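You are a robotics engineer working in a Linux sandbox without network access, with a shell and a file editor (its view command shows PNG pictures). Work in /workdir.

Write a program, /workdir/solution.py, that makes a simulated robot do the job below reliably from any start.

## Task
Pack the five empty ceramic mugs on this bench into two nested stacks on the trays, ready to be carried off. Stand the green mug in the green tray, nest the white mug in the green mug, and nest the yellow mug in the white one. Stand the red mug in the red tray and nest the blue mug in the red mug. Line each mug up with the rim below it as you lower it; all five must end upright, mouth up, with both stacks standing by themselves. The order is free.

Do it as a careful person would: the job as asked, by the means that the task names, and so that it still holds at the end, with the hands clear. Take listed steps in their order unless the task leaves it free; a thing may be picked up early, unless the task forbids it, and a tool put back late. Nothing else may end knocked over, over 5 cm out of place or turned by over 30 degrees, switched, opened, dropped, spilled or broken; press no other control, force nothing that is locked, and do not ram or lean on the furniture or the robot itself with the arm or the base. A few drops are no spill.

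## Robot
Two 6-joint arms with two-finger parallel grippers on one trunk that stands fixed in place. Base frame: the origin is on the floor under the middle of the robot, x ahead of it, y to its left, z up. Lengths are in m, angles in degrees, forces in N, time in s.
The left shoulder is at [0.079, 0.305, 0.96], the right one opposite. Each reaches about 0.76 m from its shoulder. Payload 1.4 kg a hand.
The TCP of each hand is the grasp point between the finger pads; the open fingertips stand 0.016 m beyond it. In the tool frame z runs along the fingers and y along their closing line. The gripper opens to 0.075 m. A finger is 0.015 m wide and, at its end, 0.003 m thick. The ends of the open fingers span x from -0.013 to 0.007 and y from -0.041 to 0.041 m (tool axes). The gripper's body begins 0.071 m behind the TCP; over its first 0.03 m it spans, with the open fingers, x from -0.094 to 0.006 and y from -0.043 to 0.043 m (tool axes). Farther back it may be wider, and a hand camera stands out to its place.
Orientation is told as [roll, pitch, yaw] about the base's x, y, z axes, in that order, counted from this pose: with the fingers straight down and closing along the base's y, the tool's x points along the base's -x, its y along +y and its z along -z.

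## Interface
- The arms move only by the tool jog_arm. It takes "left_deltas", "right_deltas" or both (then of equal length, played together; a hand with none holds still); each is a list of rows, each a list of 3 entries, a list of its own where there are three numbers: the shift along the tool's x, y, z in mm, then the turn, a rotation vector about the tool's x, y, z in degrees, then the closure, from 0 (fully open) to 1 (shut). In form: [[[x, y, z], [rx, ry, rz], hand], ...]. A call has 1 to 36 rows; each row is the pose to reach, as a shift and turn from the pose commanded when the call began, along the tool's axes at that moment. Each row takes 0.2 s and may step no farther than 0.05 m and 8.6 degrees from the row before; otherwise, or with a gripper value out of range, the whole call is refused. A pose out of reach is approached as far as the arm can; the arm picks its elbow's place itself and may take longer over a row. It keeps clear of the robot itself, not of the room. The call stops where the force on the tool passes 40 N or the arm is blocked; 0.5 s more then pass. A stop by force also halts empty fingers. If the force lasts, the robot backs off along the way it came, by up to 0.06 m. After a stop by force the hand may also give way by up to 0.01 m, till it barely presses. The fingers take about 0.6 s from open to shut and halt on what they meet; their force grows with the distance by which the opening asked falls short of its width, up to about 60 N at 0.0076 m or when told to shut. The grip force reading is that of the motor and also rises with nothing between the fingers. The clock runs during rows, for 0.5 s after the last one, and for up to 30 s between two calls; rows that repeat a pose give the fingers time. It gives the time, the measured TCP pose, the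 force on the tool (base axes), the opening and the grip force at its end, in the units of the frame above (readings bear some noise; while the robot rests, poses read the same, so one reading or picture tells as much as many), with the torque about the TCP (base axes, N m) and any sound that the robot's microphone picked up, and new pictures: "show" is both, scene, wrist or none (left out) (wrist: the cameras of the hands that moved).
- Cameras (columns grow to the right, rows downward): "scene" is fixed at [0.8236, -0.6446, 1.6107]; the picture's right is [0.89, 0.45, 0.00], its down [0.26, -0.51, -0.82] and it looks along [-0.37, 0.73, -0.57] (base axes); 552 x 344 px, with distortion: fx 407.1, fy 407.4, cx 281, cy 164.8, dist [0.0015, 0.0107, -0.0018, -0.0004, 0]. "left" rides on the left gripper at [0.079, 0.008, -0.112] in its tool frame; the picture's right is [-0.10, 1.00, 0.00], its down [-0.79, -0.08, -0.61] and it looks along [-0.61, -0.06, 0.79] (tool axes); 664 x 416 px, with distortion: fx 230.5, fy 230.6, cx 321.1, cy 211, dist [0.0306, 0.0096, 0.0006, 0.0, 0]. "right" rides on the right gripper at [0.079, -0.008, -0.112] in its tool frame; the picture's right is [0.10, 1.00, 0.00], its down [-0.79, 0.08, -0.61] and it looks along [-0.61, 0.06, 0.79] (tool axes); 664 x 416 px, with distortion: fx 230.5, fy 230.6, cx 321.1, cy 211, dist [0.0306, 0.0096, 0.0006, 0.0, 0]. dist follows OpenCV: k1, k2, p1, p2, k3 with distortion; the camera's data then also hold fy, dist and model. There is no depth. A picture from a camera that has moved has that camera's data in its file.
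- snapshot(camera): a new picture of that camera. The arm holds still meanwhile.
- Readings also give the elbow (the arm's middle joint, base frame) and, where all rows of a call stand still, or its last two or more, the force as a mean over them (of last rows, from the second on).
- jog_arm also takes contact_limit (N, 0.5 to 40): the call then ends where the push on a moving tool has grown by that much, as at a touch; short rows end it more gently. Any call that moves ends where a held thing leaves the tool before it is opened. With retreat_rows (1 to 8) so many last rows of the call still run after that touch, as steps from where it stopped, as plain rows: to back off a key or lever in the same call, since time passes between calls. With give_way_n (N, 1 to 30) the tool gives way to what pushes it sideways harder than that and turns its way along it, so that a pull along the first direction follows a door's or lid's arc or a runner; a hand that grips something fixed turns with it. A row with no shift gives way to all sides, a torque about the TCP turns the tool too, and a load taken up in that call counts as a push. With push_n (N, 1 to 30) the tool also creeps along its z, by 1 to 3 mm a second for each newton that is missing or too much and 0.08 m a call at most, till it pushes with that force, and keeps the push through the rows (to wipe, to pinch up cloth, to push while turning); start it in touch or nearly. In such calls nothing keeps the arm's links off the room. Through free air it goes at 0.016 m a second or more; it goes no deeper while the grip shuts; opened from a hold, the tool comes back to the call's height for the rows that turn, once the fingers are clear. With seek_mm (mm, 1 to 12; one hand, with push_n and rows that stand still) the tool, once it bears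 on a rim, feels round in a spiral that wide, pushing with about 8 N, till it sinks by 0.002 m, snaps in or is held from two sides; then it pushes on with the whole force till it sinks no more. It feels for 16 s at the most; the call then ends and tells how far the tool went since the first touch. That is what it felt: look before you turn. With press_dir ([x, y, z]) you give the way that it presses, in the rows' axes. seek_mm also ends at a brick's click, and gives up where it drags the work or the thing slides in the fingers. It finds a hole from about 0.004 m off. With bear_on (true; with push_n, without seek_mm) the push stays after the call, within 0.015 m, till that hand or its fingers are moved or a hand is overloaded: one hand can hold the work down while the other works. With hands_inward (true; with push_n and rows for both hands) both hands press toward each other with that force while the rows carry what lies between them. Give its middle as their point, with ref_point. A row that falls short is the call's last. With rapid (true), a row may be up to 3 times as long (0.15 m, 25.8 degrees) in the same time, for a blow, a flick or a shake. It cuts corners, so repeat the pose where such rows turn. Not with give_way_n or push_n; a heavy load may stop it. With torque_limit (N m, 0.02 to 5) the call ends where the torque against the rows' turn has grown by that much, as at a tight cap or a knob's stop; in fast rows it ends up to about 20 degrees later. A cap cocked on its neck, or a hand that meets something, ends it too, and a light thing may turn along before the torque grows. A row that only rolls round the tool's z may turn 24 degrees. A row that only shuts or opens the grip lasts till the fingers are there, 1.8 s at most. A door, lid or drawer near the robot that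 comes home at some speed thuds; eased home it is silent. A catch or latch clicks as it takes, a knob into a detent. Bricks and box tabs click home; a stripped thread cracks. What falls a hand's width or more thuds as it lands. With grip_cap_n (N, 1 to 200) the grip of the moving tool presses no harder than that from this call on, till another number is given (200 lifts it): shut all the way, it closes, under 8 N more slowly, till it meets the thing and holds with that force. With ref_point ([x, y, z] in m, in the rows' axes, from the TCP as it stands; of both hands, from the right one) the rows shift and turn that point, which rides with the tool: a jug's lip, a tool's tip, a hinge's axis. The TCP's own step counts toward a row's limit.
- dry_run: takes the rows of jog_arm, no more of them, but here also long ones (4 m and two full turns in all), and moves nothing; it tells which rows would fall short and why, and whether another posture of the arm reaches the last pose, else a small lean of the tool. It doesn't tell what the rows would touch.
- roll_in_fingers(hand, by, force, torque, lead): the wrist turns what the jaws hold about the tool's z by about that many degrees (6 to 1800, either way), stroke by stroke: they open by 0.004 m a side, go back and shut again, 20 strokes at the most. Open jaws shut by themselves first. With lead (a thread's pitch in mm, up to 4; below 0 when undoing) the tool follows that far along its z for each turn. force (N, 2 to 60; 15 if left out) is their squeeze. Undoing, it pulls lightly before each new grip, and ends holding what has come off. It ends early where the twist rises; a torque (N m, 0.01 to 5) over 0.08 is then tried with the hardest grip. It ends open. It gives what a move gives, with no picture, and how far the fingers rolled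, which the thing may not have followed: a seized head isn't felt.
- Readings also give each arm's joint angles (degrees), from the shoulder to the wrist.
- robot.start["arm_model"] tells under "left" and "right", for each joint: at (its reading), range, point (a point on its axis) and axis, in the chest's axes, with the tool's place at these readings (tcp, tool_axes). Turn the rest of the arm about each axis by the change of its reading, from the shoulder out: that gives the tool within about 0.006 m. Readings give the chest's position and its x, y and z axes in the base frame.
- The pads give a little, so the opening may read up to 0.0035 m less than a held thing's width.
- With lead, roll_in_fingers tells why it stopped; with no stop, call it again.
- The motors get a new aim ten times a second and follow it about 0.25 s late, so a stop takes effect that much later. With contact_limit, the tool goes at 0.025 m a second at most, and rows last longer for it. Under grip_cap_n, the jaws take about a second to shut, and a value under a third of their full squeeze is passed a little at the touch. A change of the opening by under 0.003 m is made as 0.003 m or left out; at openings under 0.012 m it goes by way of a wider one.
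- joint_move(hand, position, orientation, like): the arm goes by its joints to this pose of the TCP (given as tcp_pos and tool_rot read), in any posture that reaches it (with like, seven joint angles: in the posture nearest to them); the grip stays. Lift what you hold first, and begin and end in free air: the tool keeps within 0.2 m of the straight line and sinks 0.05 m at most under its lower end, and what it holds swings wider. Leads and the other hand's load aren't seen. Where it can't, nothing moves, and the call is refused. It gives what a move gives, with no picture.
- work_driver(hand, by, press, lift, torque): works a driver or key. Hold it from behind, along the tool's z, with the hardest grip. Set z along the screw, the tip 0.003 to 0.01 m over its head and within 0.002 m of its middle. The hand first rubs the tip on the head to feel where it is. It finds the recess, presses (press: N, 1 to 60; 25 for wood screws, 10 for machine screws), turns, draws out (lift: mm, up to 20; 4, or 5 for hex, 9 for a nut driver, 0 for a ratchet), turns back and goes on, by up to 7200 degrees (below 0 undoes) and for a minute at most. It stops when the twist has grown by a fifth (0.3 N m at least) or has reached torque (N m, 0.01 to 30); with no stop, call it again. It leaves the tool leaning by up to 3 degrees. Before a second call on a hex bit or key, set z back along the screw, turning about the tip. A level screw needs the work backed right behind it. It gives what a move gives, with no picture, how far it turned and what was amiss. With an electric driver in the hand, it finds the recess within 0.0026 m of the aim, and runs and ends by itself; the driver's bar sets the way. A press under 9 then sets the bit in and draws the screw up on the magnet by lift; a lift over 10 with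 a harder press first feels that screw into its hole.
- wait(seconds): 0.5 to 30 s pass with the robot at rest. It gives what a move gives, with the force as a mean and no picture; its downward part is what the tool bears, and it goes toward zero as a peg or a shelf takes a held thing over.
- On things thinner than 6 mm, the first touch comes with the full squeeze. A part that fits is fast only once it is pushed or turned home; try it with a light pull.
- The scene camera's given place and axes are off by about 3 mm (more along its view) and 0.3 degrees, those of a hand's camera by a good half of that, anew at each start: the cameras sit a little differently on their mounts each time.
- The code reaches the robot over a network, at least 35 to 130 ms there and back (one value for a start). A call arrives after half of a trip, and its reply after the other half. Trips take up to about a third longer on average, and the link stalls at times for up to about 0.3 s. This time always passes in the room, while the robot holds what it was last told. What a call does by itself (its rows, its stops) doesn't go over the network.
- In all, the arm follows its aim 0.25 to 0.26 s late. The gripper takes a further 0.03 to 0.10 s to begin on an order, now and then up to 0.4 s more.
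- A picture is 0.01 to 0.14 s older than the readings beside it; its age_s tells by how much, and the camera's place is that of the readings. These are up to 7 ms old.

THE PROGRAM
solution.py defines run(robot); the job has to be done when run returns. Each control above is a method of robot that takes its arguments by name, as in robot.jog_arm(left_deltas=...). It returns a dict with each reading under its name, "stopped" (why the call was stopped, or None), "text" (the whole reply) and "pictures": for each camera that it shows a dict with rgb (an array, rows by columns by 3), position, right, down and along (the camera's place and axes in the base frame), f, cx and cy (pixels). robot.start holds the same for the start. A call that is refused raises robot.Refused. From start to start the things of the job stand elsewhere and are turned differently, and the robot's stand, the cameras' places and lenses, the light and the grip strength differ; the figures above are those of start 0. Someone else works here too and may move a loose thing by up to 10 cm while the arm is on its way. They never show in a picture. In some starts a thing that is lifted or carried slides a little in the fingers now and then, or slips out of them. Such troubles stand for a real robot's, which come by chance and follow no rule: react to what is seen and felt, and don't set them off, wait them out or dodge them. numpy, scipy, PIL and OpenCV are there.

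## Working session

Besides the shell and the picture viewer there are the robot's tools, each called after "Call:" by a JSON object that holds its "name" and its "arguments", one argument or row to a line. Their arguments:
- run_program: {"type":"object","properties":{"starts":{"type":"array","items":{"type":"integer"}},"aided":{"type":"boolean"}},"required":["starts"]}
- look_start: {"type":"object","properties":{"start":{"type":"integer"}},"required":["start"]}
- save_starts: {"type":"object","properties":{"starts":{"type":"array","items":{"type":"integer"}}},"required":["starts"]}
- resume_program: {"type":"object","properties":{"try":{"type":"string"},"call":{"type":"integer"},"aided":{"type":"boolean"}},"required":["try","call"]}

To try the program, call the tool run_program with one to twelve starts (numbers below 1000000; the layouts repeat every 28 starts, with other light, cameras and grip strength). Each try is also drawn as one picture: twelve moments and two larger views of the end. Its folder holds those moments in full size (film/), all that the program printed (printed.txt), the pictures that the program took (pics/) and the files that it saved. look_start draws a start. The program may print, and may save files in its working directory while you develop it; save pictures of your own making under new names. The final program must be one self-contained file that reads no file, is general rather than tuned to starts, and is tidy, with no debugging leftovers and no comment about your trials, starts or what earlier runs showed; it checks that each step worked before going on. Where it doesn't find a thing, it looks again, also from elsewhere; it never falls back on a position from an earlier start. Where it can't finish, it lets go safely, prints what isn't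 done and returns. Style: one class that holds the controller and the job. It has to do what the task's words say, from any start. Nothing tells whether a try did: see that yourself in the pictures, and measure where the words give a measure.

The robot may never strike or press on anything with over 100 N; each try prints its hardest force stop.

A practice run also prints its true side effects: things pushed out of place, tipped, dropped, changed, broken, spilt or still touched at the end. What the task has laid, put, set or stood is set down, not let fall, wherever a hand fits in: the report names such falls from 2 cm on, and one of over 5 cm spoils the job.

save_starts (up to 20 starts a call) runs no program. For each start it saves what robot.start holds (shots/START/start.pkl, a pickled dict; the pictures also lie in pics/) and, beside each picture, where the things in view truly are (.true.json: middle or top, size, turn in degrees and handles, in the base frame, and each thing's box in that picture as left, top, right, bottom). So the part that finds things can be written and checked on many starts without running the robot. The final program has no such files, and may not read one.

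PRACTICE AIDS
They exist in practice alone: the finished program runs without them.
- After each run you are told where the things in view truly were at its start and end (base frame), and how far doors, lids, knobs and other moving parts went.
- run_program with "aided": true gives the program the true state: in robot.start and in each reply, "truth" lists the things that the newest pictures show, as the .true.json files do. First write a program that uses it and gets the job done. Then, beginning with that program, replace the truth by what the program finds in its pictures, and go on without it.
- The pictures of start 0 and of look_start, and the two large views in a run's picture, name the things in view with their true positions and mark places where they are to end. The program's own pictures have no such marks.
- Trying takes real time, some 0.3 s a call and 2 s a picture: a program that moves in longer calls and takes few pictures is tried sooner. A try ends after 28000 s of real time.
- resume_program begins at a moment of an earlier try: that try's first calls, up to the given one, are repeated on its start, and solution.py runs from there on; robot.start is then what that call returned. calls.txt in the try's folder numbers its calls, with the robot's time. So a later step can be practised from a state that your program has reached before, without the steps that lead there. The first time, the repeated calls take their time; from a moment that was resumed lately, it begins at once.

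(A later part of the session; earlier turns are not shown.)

```bash
cd /workdir; cat src/c_packer.py
```

```text
# ---------------------------------------------------------------- grasps and paths

def handle_grasp(pitch):
    """The tool's pose in a mug's axes when it holds the handle."""
    return pitched([0.069, 0, 0.065], 180, pitch)


def rim_grasp(azimuth, side, pitch):
    """The tool's pose in a mug's axes when it pinches the wall at the mug's left or right."""
    position = 0.037 * toward(azimuth + 90 * side) - 0.007 * toward(azimuth) + 0.088 * UP
    return pitched(position, azimuth, pitch)


def bar_grasp(pose, flip, pitch):
    """The tool's poses with its tips astride the outer bar of a lying mug's handle."""
    bar = to_world(pose, HANDLE)[4]
    tips = np.array([*bar[:2], max(bar[2] - 0.008, BENCH)])
    return pitched(tips, heading(pose[:3, 2]) + flip, pitch) @ frame([0.003, 0, -FINGER[0, 0]])


def eased(count):
    return (1 - np.cos(np.pi * np.arange(1, count + 1) / count)) / 2


def line(start, goal, step):
    """Poses along a straight line, slow at both ends."""
    way, angle = distance(start, goal)
    shares = eased(2 + int(max(way, angle / 220) / step))
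    return frame(origin(start) + shares[:, None] * (origin(goal) - origin(start)),
                 turn(turn_vector(goal[:3, :3] @ start[:3, :3].T), shares) @ start[:3, :3])


def routes(arm, ends, low):
    """Paths between two tool poses that rise, draw back, swing and come in; with a mug in the hand
    they may first go a part of the way at the low height. A path is a row of stations: angle and
    radius from the arm's base, height, and share of the twist. Also gives a function that turns
    stations into poses."""
    outward = origin(ends) - arm.base
    angles, radii, heights = heading(outward), length(outward[:, :2]), origin(ends)[:, 2]
    axes = turn(UP, -angles) @ ends[:, :3, :3]
    twist = turn_vector(axes[1] @ axes[0].T)

    def poses(stations):
        angle, radius, height, share = np.moveaxis(stations, -1, 0)
        position = arm.base * [1, 1, 0] + radius[..., None] * toward(angle) + height[..., None] * UP
        return frame(position, turn(UP, angle) @ turn(twist, share) @ axes[0])

    first, last = zip(angles, radii, heights, (0, 1))
    vias = [(np.interp(swing, (0, 1), angles), np.interp(stretch, (0, 1), radii),
             max(low, heights[0]), (swing + stretch) / 2)
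            for swing, stretch in product((0, 0.25, 0.5, 0.75), repeat=2) if arm.held]
    paths = set()
    for via, height, rise, early in product([first] + vias[1:], BENCH + CRUISE_HEIGHTS, (0, 1),
                                            (0,) if arm.held else (0, 0.5)):
        angle, radius, level, share = via
        top = np.maximum([level, heights[1]], max(height, rise * max(level, heights[1])))
        for limit in (1, 0.5, 0.43, 0.36) if via is first else (1,):
            paths.add((first, via, (angle, radius, top[0] if rise else level, share),
                       (angle, min(radius, limit), top[0], share + early),
                       (angles[1], min(radii[1], limit), top[1], 1 - early),
                       (angles[1], radii[1], top[1] if rise else heights[1], 1), last))
    return np.array(sorted(paths)), poses


def crowding(room):
    """The cost of having only so much room; too little is ruled out."""
    return np.where(room > 0.007, 3e4 * np.maximum(0.028 - room, 0) ** 2, np.inf)


# ---------------------------------------------------------------- the controller and the job

class MugPacker:
    """Looks, plans and moves both arms till the stacks stand. A step that fails raises a
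    RuntimeError; the job then puts down what it holds, looks again and tries anew."""

    def __init__(self, robot):
        self.robot, self.readings = robot, dict(robot.start)
        self.setbacks = (RuntimeError, robot.Refused)
        self.arms, self.mugs, self.trays = {}, {}, {}
        for name, colours in STACKS.items():
            arm = make_arm(name, robot.start['arm_model'][name], robot.start['chest position'])
            arm.bias = np.zeros(6)  # true joint angles less their readings
            arm.opening, arm.load, arm.held, arm.grip, arm.by_handle = OPEN, 0.0, None, np.eye(4), False
            self.arms[name] = arm
            self.adopt_reading(arm)
            arm.doubt, arm.seen_at = leeway(0.012, 0.012, 3, 3), arm.command
            below = self.trays[colours[0]] = Record(
                name=colours[0] + ' tray', colour=colours[0], is_mug=False, probes=tray_probes,
                outline=tray_outline, hub=np.zeros(3), pose=None)
            for level, colour in enumerate(colours):
                below = self.mugs[colour] = Record(
                    name=colour + ' mug', colour=colour, is_mug=True, probes=mug_probes,
                    outline=mug_outline, hub=MUG_HUB, pose=None, arm=arm, below=below, level=level,
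                    placed=False, fallen=False, turns=0, failures=0, votes=0.0)
        # The white mug is sought last, when the pale insides of the others are known.
        self.things = [*self.trays.values(), *(self.mugs[colour] for colour in PAINTS)]
        self.scene_pose = None
        self.front, self.brink, self.machine, self.spots = 1.0, 0.0, np.ones(2), None

    # ------------------------------------------------------------ moving

    def other(self, arm):
        return self.arms['left' if arm.name == 'right' else 'right']

    def reading(self, arm):
        angles = Rotation.from_euler('xyz', self.readings[arm.name + '_tool_rot'], degrees=True)
        return frame(self.readings[arm.name + '_tcp_pos'], angles.as_matrix() @ DOWNWARD)

    def joints(self, arm):
        return solve(arm, self.reading(arm)) + arm.bias

    def hand(self, arm):
        return tool_pose(arm, self.joints(arm))

    def aim(self, arm):
        return tool_pose(arm, arm.wanted + arm.bias)

    def width(self, arm):
        return self.readings[arm.name + '_gripper_width']

    def grips(self, arm):
        return arm.held is not None and self.width(arm) > 0.002

    def droop(self, arm, joints):
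        return sag(arm, joints, to_world(arm.grip, MUG_MIDDLE[None] + 0.004 * X)[0])

    def adopt_reading(self, arm):
        """Takes the measured pose as the wanted one."""
        arm.wanted, arm.trim = solve(arm, self.reading(arm)), np.zeros(6)
        arm.command = arm.wanted - arm.load * self.droop(arm, arm.wanted)

    def regain(self, arm):
        """Rows count from the commanded pose, which a stop leaves unknown; so this gives a new one."""
        self.adopt_reading(arm)
        pose = tool_pose(arm, arm.command)
        self.readings.update(self.robot.joint_move(
            hand=arm.name, position=origin(pose).tolist(), like=self.readings[arm.name + '_joint angles'],
            orientation=Rotation.from_matrix(pose[:3, :3] @ DOWNWARD).as_euler('xyz', True).tolist()))

    def jog(self, arm, commands):
        steps = np.linalg.inv(tool_pose(arm, arm.command)) @ tool_pose(arm, np.array(commands))
        deltas = [[(1000 * origin(step)).tolist(), turn_vector(step[:3, :3]).tolist(),
                   1 - arm.opening / FULL_OPENING] for step in steps]
        reply = self.robot.jog_arm(**{arm.name + '_deltas': deltas})
        self.readings.update(reply)
        arm.command = commands[-1]
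        slipped = arm.held and not self.grips(arm)
        if slipped:
            arm.load = 0.0
        if slipped or reply['stopped']:
            self.regain(arm)
            raise RuntimeError('it has slipped out of the fingers' if slipped else reply['stopped'])

    def play(self, arm, joints, load=None):
        """Runs through true joint angles, and makes up for the sag as the load goes to its new value.

        An arm that ends a call far from its command counts as blocked. So the last row of each
        call eases the joints that have been lifting, by less than their friction holds.
        """
        loads = np.linspace(arm.load, arm.load if load is None else load, len(joints) + 1)[1:, None]
        wanted = joints - arm.bias
        trims = arm.trim * (loads / arm.load if arm.load else np.ones_like(loads))
        commands = list(wanted - loads * self.droop(arm, wanted) - trims)
        arm.wanted, arm.load, arm.trim = wanted[-1], loads[-1, 0], trims[-1]
        while commands:
            rows, last = [arm.command], arm.command
            while commands and len(rows) < 32:
                command = commands.pop(0)
                way, angle = distance(tool_pose(arm, rows[-1]), tool_pose(arm, command))
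                rows += list(np.linspace(rows[-1], command, 2 + int(max(way / 0.045, angle / 7.8)))[1:])
                last = np.clip(last, command, command + arm.load * FRICTION)
            self.jog(arm, rows[1:] + [last])

    def slide(self, arm, goal, step=0.015):
        self.play(arm, solve(arm, line(self.aim(arm), goal, step)))

    def reach(self, arm, goal):
        """Goes straight to a pose, then makes up what the joints' friction has kept from it."""
        self.slide(arm, goal, 0.012)
        for _ in range(3):
            miss, _ = distance(self.hand(arm), goal)
            if miss > 0.03:
                raise RuntimeError('something holds the hand back')
            if miss < 0.002:
                break
            arm.trim = arm.trim + self.joints(arm) - solve(arm, goal)
            self.play(arm, solve(arm, goal[None]))

    def sink(self, arm, goal):
        """Comes down onto a pose with every joint on the same side of its friction each time, so
        that the miss of one descent tells the correction for the next."""
        joints = solve(arm, goal)
        lead = solve(arm, shifted(goal, 0.022 * UP)) - joints
        lead = np.where(abs(lead) > 0.15, np.sign(lead), [1, 1, 1, 1, -1, 1]) * np.maximum(abs(lead), 1.4)
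        for _ in range(4):
            self.play(arm, joints + np.array([0.6, 1, 1, 0.8, 0.55, 0.35, 0.2, 0.08, 0])[:, None] * lead)
            miss = self.joints(arm) - joints
            arm.trim, arm.wanted = arm.trim + miss, arm.wanted + miss
            if length((origin(self.hand(arm) @ arm.grip) - origin(goal @ arm.grip)) * [1, 1, 0.3]) < 0.0008:
                break

    def hold_still(self, arm, rows, load=None):
        self.play(arm, np.tile(arm.wanted + arm.bias, (rows, 1)), load)

    def set_fingers(self, arm, opening):
        arm.opening = opening
        self.hold_still(arm, 3)

    def peril(self, arm, poses):
        """The cost of carrying a mug at these poses: it should keep low and away from the edge."""
        x, _, z = np.moveaxis(origin(poses @ arm.grip), -1, 0)
        drop = np.maximum(z - BENCH - CARRY_HEIGHT, 0) * (1 + 2 * ramp(x - self.brink, 0.16, 0))
        return 17 * drop + 250 * np.maximum(self.brink + 0.02 - x, 0)

    def travel(self, arm, goal):
        """Goes to a pose on the best of many paths."""
        ends = np.array([self.aim(arm), goal])
        low = BENCH + CARRY_HEIGHT + origin(ends[0])[2] - origin(ends[0] @ arm.grip)[2]
        paths, poses = routes(arm, ends, low)
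        ways, turns = distance(poses(paths[:, :-1]), poses(paths[:, 1:]))
        legs = np.maximum(ways, turns / 220)
        costs = 10 * legs.sum(1)
        for share in (0.1, 0.3, 0.5, 0.7, 0.9) if arm.held else ():
            stations = paths[:, :-1] + share * np.diff(paths, axis=1)
            costs += 2 * (legs * self.peril(arm, poses(stations))).sum(1)
        least, best = min(0.02, self.room(arm, ends).min()), Record(cost=np.inf)
        for index in np.argsort(costs):
            if costs[index] > best.cost:
                break
            marks = np.r_[0, np.cumsum(legs[index] + 1e-9)]
            spots = np.linspace(0, marks[-1], 3 + int(marks[-1] / 0.012))
            track = poses(np.stack([np.interp(spots, marks, row) for row in paths[index].T], 1))
            if slack(arm, track).min() < min(0, slack(arm, ends).min()) - 0.5:
                continue
            room = self.room(arm, track)
            cost = (costs[index] + 400 * (least - min(room.min(), least))
                    + 10 * np.maximum(0.035 - room, 0).sum())
            if room.min() > min(least, 0.01) - 0.003 and cost < best.cost:
                best = Record(cost=cost, path=paths[index], legs=legs[index])
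        if not np.isfinite(best.cost):
            raise RuntimeError('no free path')
        stations = [best.path[:1]]
        for start, end, leg in zip(best.path, best.path[1:], best.legs):
            if leg > 1e-4:
                shares = eased(2 + int(leg / (0.018 if arm.held else 0.026)))
                stations.append(start + shares[:, None] * (end - start))
        arm.trim = np.zeros(6)
        self.play(arm, solve(arm, poses(np.vstack(stations))))

    # ------------------------------------------------------------ room

    def gaps(self, points, ignore=()):
        """How far the points are from the furniture, the trays and the mugs."""
        x, y, z = np.moveaxis(points, -1, 0)
        gaps = [outside(self.machine[0] - x, self.machine[1] - y, z - BENCH - MACHINE_HEIGHT)]
        if 'bench' not in ignore:
            gaps += [outside(self.front - x, z - BENCH), outside(x - 0.19, z - 0.9)]
        gaps += [gap_to_walls(tray.pose, points) for tray in self.trays.values()
                 if tray.pose is not None]
        for mug in self.mugs.values():
            if mug.name not in ignore and mug.pose is not None:
                gaps += [gap_to_body(mug.pose, points), gap_to_handle(mug.pose, points)]
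        return np.minimum.reduce(gaps)

    def mug_room(self, mug, poses):
        """The room round a mug at these poses, leaving out what it would stand on."""
        ignore = ['bench', mug.name]
        if mug.level and origin(poses)[..., 2].min() > BENCH + MUG_HEIGHT / 2:
            ignore.append(mug.below.name)
        return self.gaps(to_world(poses, MUG_SKIN), ignore).min(-1)

    def room(self, arm, poses, ignore=()):
        """The room round an arm, and round what it holds unless that is ignored, at these poses."""
        laden = arm.held and arm.held.name not in ignore
        centres, radii = arm_skin(arm, solve(arm, poses), self.width(arm) if laden else OPEN)
        if laden:
            ignore = [*ignore, arm.held.name]
            centres = np.concatenate([centres, to_world(poses @ arm.grip, MUG_SKIN)], -2)
            radii = np.r_[radii, np.zeros(len(MUG_SKIN))]
        room = (self.gaps(centres, ignore) - radii).min(-1)
        for rod in rods(self.other(arm), self.joints(self.other(arm))):
            room = np.minimum(room, (gap_to_rod(*rod, centres[..., ::3, :]) - radii[::3]).min(-1) - 0.03)
        camera = to_world(poses, CAMERA[None])[..., 0, :]
        return np.minimum(room, length((camera - arm.base)[..., :2]) - 0.11)

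    def effort(self, arm, poses, ignore=(), rise=0.02):
        """The cost of working at these tool poses and a little above; infinite where it can't be."""
        spare = np.minimum(slack(arm, poses), slack(arm, shifted(poses, rise * UP)))
        swing = abs(solve(arm, poses)[..., 4])
        costs = np.where(spare > 0, 0.08 * np.maximum(10 - spare, 0) ** 2 + (swing / 40) ** 2, np.inf)
        able = np.isfinite(costs)
        if able.any():
            costs[able] += crowding(self.room(arm, poses[able], ignore))
        return costs

    def doorways(self, arm, mug, poses, by_handle, axis=UP):
        """For each grasp, the best pose to come from or to draw back to, and its cost."""
        back = -unit(poses[..., :3, 2] * [1, 1, 0])
        ways = [0.02 * back + 0.045 * UP, 0.045 * back + 0.005 * UP] if by_handle else [0.047 * axis]
        doors = np.array([shifted(poses, way) for way in ways])
        costs = self.effort(arm, doors, [mug.name], 0)
        return doors[costs.argmin(0), np.arange(len(poses))], costs.min(0)

    def grasp_costs(self, arm, mug, poses, by_handle, axis=UP):
        costs = self.effort(arm, poses, [mug.name], 0.035 if by_handle else 0.03)
        able = np.isfinite(costs)
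        if able.any():
            costs[able] += self.doorways(arm, mug, poses[able], by_handle, axis)[1] / 2
        return costs

    # ------------------------------------------------------------ planning

    def tray_spots(self, mug):
        """Spots in the tray, and their costs: near its middle, but within reach for the top mug."""
        x, y = grid(np.arange(-0.056, 0.057, 0.007), np.arange(-0.021, 0.022, 0.007))
        spots = to_world(mug.below.pose, np.stack([x, y, np.full_like(x, TRAY_FLOOR)], 1))
        top = (len(STACKS[mug.arm.name]) - 1) * (MUG_HEIGHT - SEAT_DEPTH) + 0.035
        pitches = np.arange(60, 89.0)
        tops = upright(spots + top * UP, heading(mug.arm.base - spots))[:, None] @ handle_grasp(pitches)
        needed = np.where(slack(mug.arm, tops) > 4, pitches, 150).min(1)
        return spots, 100 * np.hypot(x, y) + 0.6 * (needed - 60)

    def plan_placing(self, mug, grasps):
        """For each grasp, the best pose of the mug in its place, and the cost."""
        arm = mug.arm
        if mug.level:
            spots, costs = seat_in(mug.below.pose)[None], np.zeros(1)
        else:
            spots, costs = self.tray_spots(mug)
        index, swerve = grid(np.arange(len(spots)), np.arange(-48, 49, 6))
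        targets = upright(spots[index], heading(arm.base - spots[index]) + swerve)
        costs = costs[index] + crowding(self.mug_room(mug, targets) + 0.002) / 3
        results = []
        for grasp in grasps:
            rough = np.where(slack(arm, shifted(targets @ grasp, 0.035 * UP)) > 0, costs, np.inf)
            few = np.argsort(rough + (swerve / 40) ** 2)[:60]
            few = np.union1d(few, np.argsort(rough)[:60])
            totals = rough[few] + self.grasp_costs(arm, mug, targets[few] @ grasp, True)
            results.append((targets[few[totals.argmin()]], totals.min()))
        return [np.array(column) for column in zip(*results)]

    def bench_costs(self, mug, goals):
        """The cost of standing a mug at these poses on the bench, outside the trays."""
        spots = origin(goals)
        costs = crowding(self.mug_room(mug, goals) - 0.005) + 15 * length(spots - origin(mug.pose))
        for tray in self.trays.values():
            costs[in_tray(tray.pose, spots)] = np.inf
        return np.where(spots[:, 0] > self.brink, costs, np.inf)

    def plan_turn(self, arm, mug, grasps, later):
        """A rim grasp, and a pose on the bench at which the mug offers its handle to its own arm."""
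        spots = np.vstack([origin(mug.pose) * [1, 1, 0] + BENCH * UP,
                           self.spots[length(self.spots - origin(mug.pose)) < 0.3]])
        index, swerve = grid(np.arange(len(spots)), np.arange(-180, 180, 15))
        goals = upright(spots[index], heading(mug.arm.base - spots[index]) + swerve)
        costs = self.bench_costs(mug, goals)
        afterwards = 60 + abs(swerve) / 4 + 60 * length(spots[index] - mug.arm.base)
        offered = np.isfinite(costs) & (abs(swerve) <= 60)
        for choice in np.argsort(later)[:2]:
            direct = self.grasp_costs(mug.arm, mug, goals[offered] @ grasps[choice], True)
            afterwards[offered] = np.minimum(afterwards[offered], direct + later[choice] - later.min())
        costs = costs + afterwards
        goals, costs = goals[np.isfinite(costs)], costs[np.isfinite(costs)]

        azimuth, side, pitch = grid(np.arange(-180, 180, 10), (-1, 1), np.arange(15, 56, 10))
        beside_handle = abs(wrap(azimuth + 90 * side)) >= 40
        pinches = rim_grasp(azimuth, side, pitch)[beside_handle]
        picking = (self.grasp_costs(arm, mug, mug.pose @ pinches, False, mug.pose[:3, 2])
                   + ((pitch[beside_handle] - 28) / 15) ** 2)
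        pinches, picking = pinches[np.isfinite(picking)], picking[np.isfinite(picking)]
        if not len(pinches) or not len(goals):
            return None
        poses = goals[:, None] @ pinches
        totals = np.where(slack(arm, poses) > 2, costs[:, None] + picking, np.inf)
        totals += (solve(arm, poses)[..., 4] / 40) ** 2
        goal, pinch = np.unravel_index(np.argsort(totals, None)[:400], totals.shape)
        totals = totals[goal, pinch] + self.grasp_costs(arm, mug, poses[goal, pinch], False)
        best = totals.argmin()
        if np.isfinite(totals[best]):
            return Record(arm=arm, grasp=pinches[pinch[best]], goal=goals[goal[best]], by_handle=False)
        return None

    def plan(self, mug):
        """A mug's next carry: by the handle to its place if that is easy, else a turn by the rim."""
        pitches = np.arange(45, 86, 5)
        grasps = handle_grasp(pitches)
        goals, later = self.plan_placing(mug, grasps)
        later = later + ((pitches - 57) / 8) ** 2
        if not np.isfinite(later).any():
            raise RuntimeError('its place cannot be reached')
        totals = later + self.grasp_costs(mug.arm, mug, mug.pose @ grasps, True)
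        best = totals.argmin()
        if totals[best] > later.min() + 22 + 20 * mug.turns:
            for arm in (mug.arm, self.other(mug.arm)):
                plan = self.plan_turn(arm, mug, grasps, later)
                if plan:
                    return plan
        if np.isfinite(totals[best]):
            return Record(arm=mug.arm, grasp=grasps[best], goal=goals[best], by_handle=True)
        return None

    def plan_swivel(self, arm, mug):
        """A grasp on a lying mug's handle, and a turn on the bench that brings its mouth round."""
        middle = upright(middle_of(mug.pose), heading(mug.pose[:3, 2]))
        goals = scatter(middle, (0.071, 0.071), 0.035, np.arange(-120, 121, 20))
        away = origin(goals) - mug.arm.base
        costs = (np.maximum(115 - abs(wrap(yaw_of(goals) - heading(away))), 0) / 2
                 + 100 * np.maximum(length(away[:, :2]) - 0.5, 0) + 30 * distance(middle, goals)[0])
        costs[origin(goals)[:, 0] < min(self.brink + 0.03, origin(middle)[0])] = np.inf
        flip, pitch = grid((0, 180), np.arange(0, 51, 10))
        pinches, least = bar_grasp(mug.pose, flip, pitch), self.mug_room(mug, mug.pose[None])[0]
        best = Record(cost=np.inf)
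        for goal, cost in sorted(zip(goals, costs), key=lambda pair: pair[1]):
            if cost >= best.cost:
                break
            moves = line(middle, goal, 0.04) @ np.linalg.inv(middle)
            room = self.mug_room(mug, moves @ mug.pose).min()
            if room > min(least, 0.008) - 0.003:
                efforts = self.effort(arm, shifted(moves[:, None] @ pinches, 0.024 * UP), [mug.name], 0.05)
                totals = cost + efforts.max(0) + ((pitch - 18) / 12) ** 2 + 400 * max(0.02 - room, 0)
                if totals.min() < best.cost:
                    best = Record(cost=totals.min(), arm=arm, flip=flip[totals.argmin()],
                                  pitch=pitch[totals.argmin()], middle=middle, goal=goal)
        return best
```

```bash
cd /workdir; cat src/d_look.py
```

```text
    # ------------------------------------------------------------ looking

    def view(self, camera):
        """A new picture, with the camera where it is believed to be and the robot masked out."""
        view = make_view(self.robot.snapshot(camera=camera)['pictures'][camera])
        view.arm = self.arms.get(camera)
        if view.arm:
            view.mount = np.linalg.inv(self.reading(view.arm)) @ view.pose
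            view.pose = self.hand(view.arm) @ view.mount
            change = ramp(abs(self.joints(view.arm) - view.arm.seen_at).max(), -15, 50)
            view.leeway = np.hypot(view.arm.doubt, change * leeway(0.005, 0.005, 1.2, 1.2))
        elif self.scene_pose is None:
            view.leeway = leeway(0.003, 0.003, 0.3, 0.3)
        else:
            view.pose, view.leeway = self.scene_pose, leeway(1e-5)
        ball = unit(np.array([way for way in product((-1, 0, 1), repeat=3) if any(way)], float))
        for arm in self.arms.values():
            hand = self.hand(arm)
            for finger in finger_corners(self.width(arm), FINGER):
                cover(view, to_world(hand, finger[:2].reshape(-1, 3)))
                cover(view, to_world(hand, finger[1:].reshape(-1, 3)))
            cover(view, to_world(hand, PALM))
            for start, end, radius in rods(arm, self.joints(arm)) if arm is not view.arm else ():
                cover(view, np.vstack([start + radius * ball, end + radius * ball]))
        return view

    def hidden(self, view, points, thing):
        """Which of a thing's points the other things hide from a camera."""
        sight = (origin(view.pose) - points)[..., None, :]
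        ways = np.minimum(np.geomspace(0.001, 0.5, 28), length(sight))[..., None]
        return self.gaps(points[..., None, :] + ways * unit(sight), [thing.name]).min(-1) < -0.001

    def known(self):
        return [thing for thing in self.things if thing.pose is not None]

    def holder(self, thing):
        return next((arm for arm in self.arms.values() if arm.held is thing), None)

    def stands(self, mug):
        """Whether a mug stands level on the bench or in a tray."""
        return not self.holder(mug) and tilt_of(mug.pose) < 0.1 and origin(mug.pose)[2] < BENCH + 0.01

    def freedom(self, thing, way):
        """The leeway of a thing that may have moved by about that far."""
        if not thing.is_mug:
            return leeway(way / 2, spin=300 * way)
        if self.stands(thing):
            return leeway(way)
        return leeway(way, way / (8 if thing.placed else 1), 800 * way, 800 * way)

    def suggest(self, views, thing, families, count=3):
        """The poses at which the colours speak for a thing more than where it is thought to be."""
        others = [other for other in self.known() if other is not thing]
        for view in views:
            discount(view, others)
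        for poses in families:
            scores = match(views, thing, poses) - (0.15 if thing.is_mug else 0.4)
            for other in others:
                if thing.is_mug and other.is_mug:
                    scores[length(middle_of(poses) - middle_of(other.pose)) < 0.06] = 0
            for pose in likeliest(poses, scores, count):
                if thing.pose is not None and surprise(thing, pose) < 0.2:
                    break
                yield pose

    def anywhere(self, thing):
        """Sets of poses at which to seek a thing; a fallen mug may lie, or lean in another."""
        if not thing.is_mug:
            return [scatter(frame([0.65, 0, BENCH]), (0.2, 0.45), 0.012, np.arange(-90, 90, 10))]
        families = [scatter(frame([0.55, 0, BENCH]), (0.23, 0.7), 0.008)]
        if thing.fallen:
            lying = frame([0.6, 0, BENCH + FOOT_RADIUS], turn(Y, 89))
            seats = [seat_in(mug.pose) for mug in self.known() if mug.is_mug and mug is not thing]
            families += [scatter(lying, (0.3, 0.7), 0.012, np.arange(0, 360, 20))]
            families += [np.concatenate([leanings(frame(seat), 0.005) for seat in seats])] if seats else []
        return families

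    def mishaps(self, thing):
        """Sets of poses that a thing may have got into: by a slide in the fingers, by being moved,
        or by tipping."""
        arm = self.holder(thing)
        if thing.pose is None:
            return self.anywhere(thing)
        if arm:
            hand, (ahead, down) = self.hand(arm), grid(*[np.arange(-0.024, 0.025, 0.006)] * 2)
            return [tipped(thing.pose, origin(hand), np.arange(-80, 81, 4)[:, None] * hand[:3, 1],
                           ahead[:, None] * hand[:3, 2] + down[:, None] * hand[:3, 0])]
        if not thing.is_mug:
            return [scatter(thing.pose, (0.121, 0.121), 0.012, np.arange(-20, 21, 10))]
        moves = scatter(thing.pose, (0.121, 0.121), 0.008)
        if thing.fallen:
            return [moves, leanings(thing.pose, 0.01), *self.anywhere(thing)]
        return [moves if self.stands(thing) else leanings(thing.pose, 0.005)]

    def realign(self, view):
        """Turns a hand's camera, and the mug in that hand, to where the colours speak for it."""
        held = view.arm.held
        pose = register(view, [thing for thing in self.known() if thing is not held], 4)
        if held:
            held.pose = pose @ np.linalg.inv(view.pose) @ held.pose
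        view.pose, view.leeway = pose, 2 * view.leeway

    def weigh(self, views, alternatives, trust):
        """Fits all that is known to the pictures. For a hand's camera or a thing that fits badly it
        tries other poses, and takes one if the gain outweighs the trust in what was expected."""
        parts = views + self.things

        def state():
            return [dict(vars(part)) for part in parts]

        def restore(saved):
            for part, values in zip(parts, saved):
                vars(part).update(values)

        def attempt():
            nonlocal best, start, outcome
            trial = state()
            rating = (fit_edges(views, self.known(), self.hidden)
                      - trust * sum(surprise(*pair) for pair in expected))
            if rating > best + 4:
                best, start, outcome = rating, trial, state()
            restore(outcome)

        start = state()
        best, outcome = fit_edges(views, self.known(), self.hidden), state()
        expected = [(thing, thing.pose) for thing in self.known()]
        for view in views[1:]:
            if not shows(view, 0.4):
                restore(start)
                self.realign(view)
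                attempt()
        for thing in self.things:
            if not trust or not shows(thing, 0.64):
                restore(start)
                for pose in list(self.suggest(views, thing, alternatives(thing))):
                    restore(start)
                    thing.pose = pose
                    thing.leeway = self.freedom(thing, 0.008)
                    attempt()
                restore(outcome)

    def observe(self, views):
        """Brings all that is known up to date: the things, the arms' true postures and the grips."""
        before = {}
        for thing in self.known():
            arm = self.holder(thing)
            if arm:
                thing.pose = self.hand(arm) @ arm.grip
            way = min(length(origin(self.hand(arm)) - pivot(thing)) for arm in self.arms.values())
            drift = self.freedom(thing, 0.002 if way < 0.17 else 0.0004)
            thing.leeway = np.minimum(np.hypot(thing.leeway, drift), self.freedom(thing, 0.008))
            before[thing.name] = pivot(thing)
        self.weigh(views, self.mishaps, 35)
        for view in views[1:]:
            self.calibrate(view)
        for mug in [thing for thing in self.known() if thing.is_mug]:
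            arm = self.holder(mug)
            if arm:
                arm.grip = np.linalg.inv(self.hand(arm)) @ mug.pose
            elif length(pivot(mug) - before.get(mug.name, 0)) > 0.015:
                mug.votes = 0.0
                self.find_handle(views, mug)

    def find_handle(self, views, mug):
        """Spins a mug about its own axis to where this and earlier pictures show its handle.
        The handle's shape also tells which end of a lying mug is the mouth."""
        def count(pose):
            return sum(handle_votes(view, mug, pose, self.hidden) for view in views)

        votes = 0.75 * mug.votes + count(mug.pose)
        reverse = mug.pose @ frame(MUG_HEIGHT * UP, turn(X, 180))
        if lies(mug) and count(reverse).max() > votes.max() + 0.2:
            mug.pose, votes = reverse, count(reverse)
        best = sum(np.roll(votes, k) * (4 - abs(k)) for k in range(-3, 4)).argmax()
        mug.pose, mug.votes = mug.pose @ upright(np.zeros(3), SPINS[best]), np.roll(votes, -best)

    def calibrate(self, view):
        """Takes the place of a hand's camera, as its picture tells it, for the arm's true posture."""
        arm, seen = view.arm, view.pose @ np.linalg.inv(view.mount)
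        for _ in range(2):
            poses = tool_pose(arm, self.joints(arm) + 0.01 * np.eye(7, 6))
            misses = np.hstack([1000 * (origin(seen) - origin(poses)),
                                4 * turn_vector(seen[:3, :3] @ np.swapaxes(poses[:, :3, :3], 1, 2))])
            slopes = (misses[6] - misses[:6]).T / 0.01
            arm.bias = arm.bias + np.linalg.solve(slopes.T @ slopes + 0.5 * np.eye(6),
                                                  slopes.T @ misses[6] - 0.1 * arm.bias)
        arm.doubt, arm.seen_at = view.leeway, self.joints(arm)

    def look(self, mug, *arms):
        """Looks with the scene camera and these hands, above all at this mug."""
        views = [self.view(camera) for camera in ('scene', *(arm.name for arm in arms))]
        self.observe(views)
        if not self.holder(mug):
            if not shows(mug, 0.15):
                raise RuntimeError('it is not where it was')
            self.find_handle(views, mug)

    def watch(self, arm, mug):
        """Brings an idle hand to where its camera sees a mug and its seat from the side."""
        azimuth, way, height = grid(np.arange(-120, 121, 10), (0.29, 0.35, 0.42, 0.5), (0.06, 0.1, 0.14))
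        seat = seat_in(mug.below.pose)
        target = seat - 0.06 * toward(azimuth)
        eyes = seat - way[:, None] * toward(azimuth) + height[:, None] * UP
        poses = pitched(eyes, azimuth, 72 - np.degrees(height / way)) @ frame(-CAMERA)
        sights = eyes + np.linspace(0, 1, 12)[:, None, None] * (target - eyes)
        sideways = np.maximum(abs(np.sin(np.radians(azimuth - yaw_of(mug.pose)))), 0.1)
        costs = (40 * way / sideways + 20 * height + self.effort(arm, poses)
                 + 400 * np.maximum(0.02 - self.gaps(sights).min(0), 0))
        costs[self.room(arm, poses) < 0.025] = np.inf
        if np.isfinite(costs).any():
            self.travel(arm, poses[costs.argmin()])

    def map_bench(self, views):
        """Finds the bench's front edge, and the corner of the machine that stands at its back left."""
        xs, ys = np.arange(0.25, 0.9, 0.01), np.arange(-0.5, 0.8, 0.01)
        x, y = grid(xs, ys)
        cells = np.stack([x, y, np.full_like(x, BENCH + 0.002)], 1).reshape(len(xs), len(ys), 3)
        taken = np.zeros(cells.shape[:2], bool)
        for tray in self.trays.values():
            taken |= in_tray(tray.pose, cells)
        feet = np.array([origin(mug.pose) for mug in self.mugs.values()])
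        between = (ys > feet[:, 1].min()) & (ys < feet[:, 1].max())
        rows, free = 0.1, 2.0 * taken - 0.3
        for view in views:
            pixels, seen = probe(view, cells)
            seen &= ~taken & ~self.hidden(view, cells, Record(name='bench'))
            wood, light = sample(view.maps['wood'], pixels), sample(view.rgb, pixels)[..., 0]
            rows = rows + ((wood - 0.75) * seen)[:, between].sum(1)
            if view.arm and (seen * wood > 0.5).any():
                # The machine's glossy face mirrors the wood, but darkly.
                usual = np.median(light[seen * wood > 0.5])
                free += seen * (2 * wood * ramp(light / usual, 0.5, 0.7) - 1)
        self.front = min(xs[np.cumsum(rows).argmin()], feet[:, 0].min() - 0.06)
        free[xs < self.front + 0.05] = 1
        corners = free[::-1, ::-1].cumsum(0).cumsum(1)[::-1, ::-1]
        corners[:, ys < origin(self.trays['green'].pose)[1]] = np.inf
        row, column = np.unravel_index(corners.argmin(), corners.shape)
        self.machine = np.array([xs[row], ys[column]])
        self.brink = feet[:, 0].min() - 0.01  # no mug is put nearer to the edge than this
        x, y = grid(self.brink + np.array([0.02, 0.055, 0.09, 0.13, 0.17]),
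                    np.arange(feet[:, 1].min(), feet[:, 1].max() + 0.01, 0.04))
        self.spots = np.stack([x, y, np.full_like(x, BENCH)], 1)

    def outlook(self, arm, azimuth=0):
        """A pose above the bench's front from which the hand's camera overlooks it."""
        return pitched(arm.base * [1, 1, 0] + 0.29 * toward(azimuth) + (BENCH + 0.25) * UP, azimuth, 32)

    def overlook(self, swerve):
        """Pictures from all three cameras, with both hands raised and turned out by that much."""
        for arm in self.arms.values():
            goal = self.outlook(arm, swerve * np.sign(arm.base[1]))
            if self.spots is None:
                self.slide(arm, shifted(self.aim(arm), max(0, BENCH + 0.11 - origin(self.aim(arm))[2]) * UP), 0.03)
                self.slide(arm, goal, 0.026)
            else:
                self.travel(arm, goal)
        return [self.view(camera) for camera in ('scene', *self.arms)]

    def survey(self):
        """Finds all things and measures how the cameras truly stand."""
        doubtful = self.things
        for swerve in SWERVES:
            scene, *wrists = views = self.overlook(swerve)
            for thing in doubtful:
                thing.pose = None
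            for thing in doubtful:
                for thing.pose in self.suggest([scene], thing, self.anywhere(thing), 1):
                    thing.leeway = self.freedom(thing, 0.02)
            for view in wrists:
                view.pose = register(view, self.known(), 7)
            self.weigh(views, self.anywhere, 0)
            doubtful = [thing for thing in self.things
                        if not shows(thing, 0.5 if thing.colour == 'white' else 0.35)]
            if not doubtful:
                break
        if not all(shows(thing, 0.15) for thing in self.things):
            raise RuntimeError('not all mugs and trays are to be seen')
        for view in wrists:
            self.calibrate(view)
        self.scene_pose = scene.pose
        self.map_bench(views)
        for mug in self.mugs.values():
            self.find_handle(views, mug)

    def review(self):
        """Checks with both hands clear where the mugs are, and seeks any that has gone."""
        for swerve in SWERVES:
            views = self.overlook(swerve)
            self.observe(views)
            bearing = [mug.below.name for mug in self.mugs.values() if mug.placed and shows(mug, 0.25)]
            for mug in self.mugs.values():
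                if mug.name not in bearing and not shows(mug, 0.15 if mug.placed else 0.25):
                    mug.pose, mug.fallen = None, True
            fallen = [mug for mug in self.mugs.values() if mug.fallen]
            if fallen:
                self.observe(views)
            if all(shows(mug, 0.55) for mug in fallen):
                break
        for mug in self.mugs.values():
            if mug.fallen and not shows(mug, 0.35):
                mug.pose = None
            mug.placed = mug.placed and self.in_place(mug)
```

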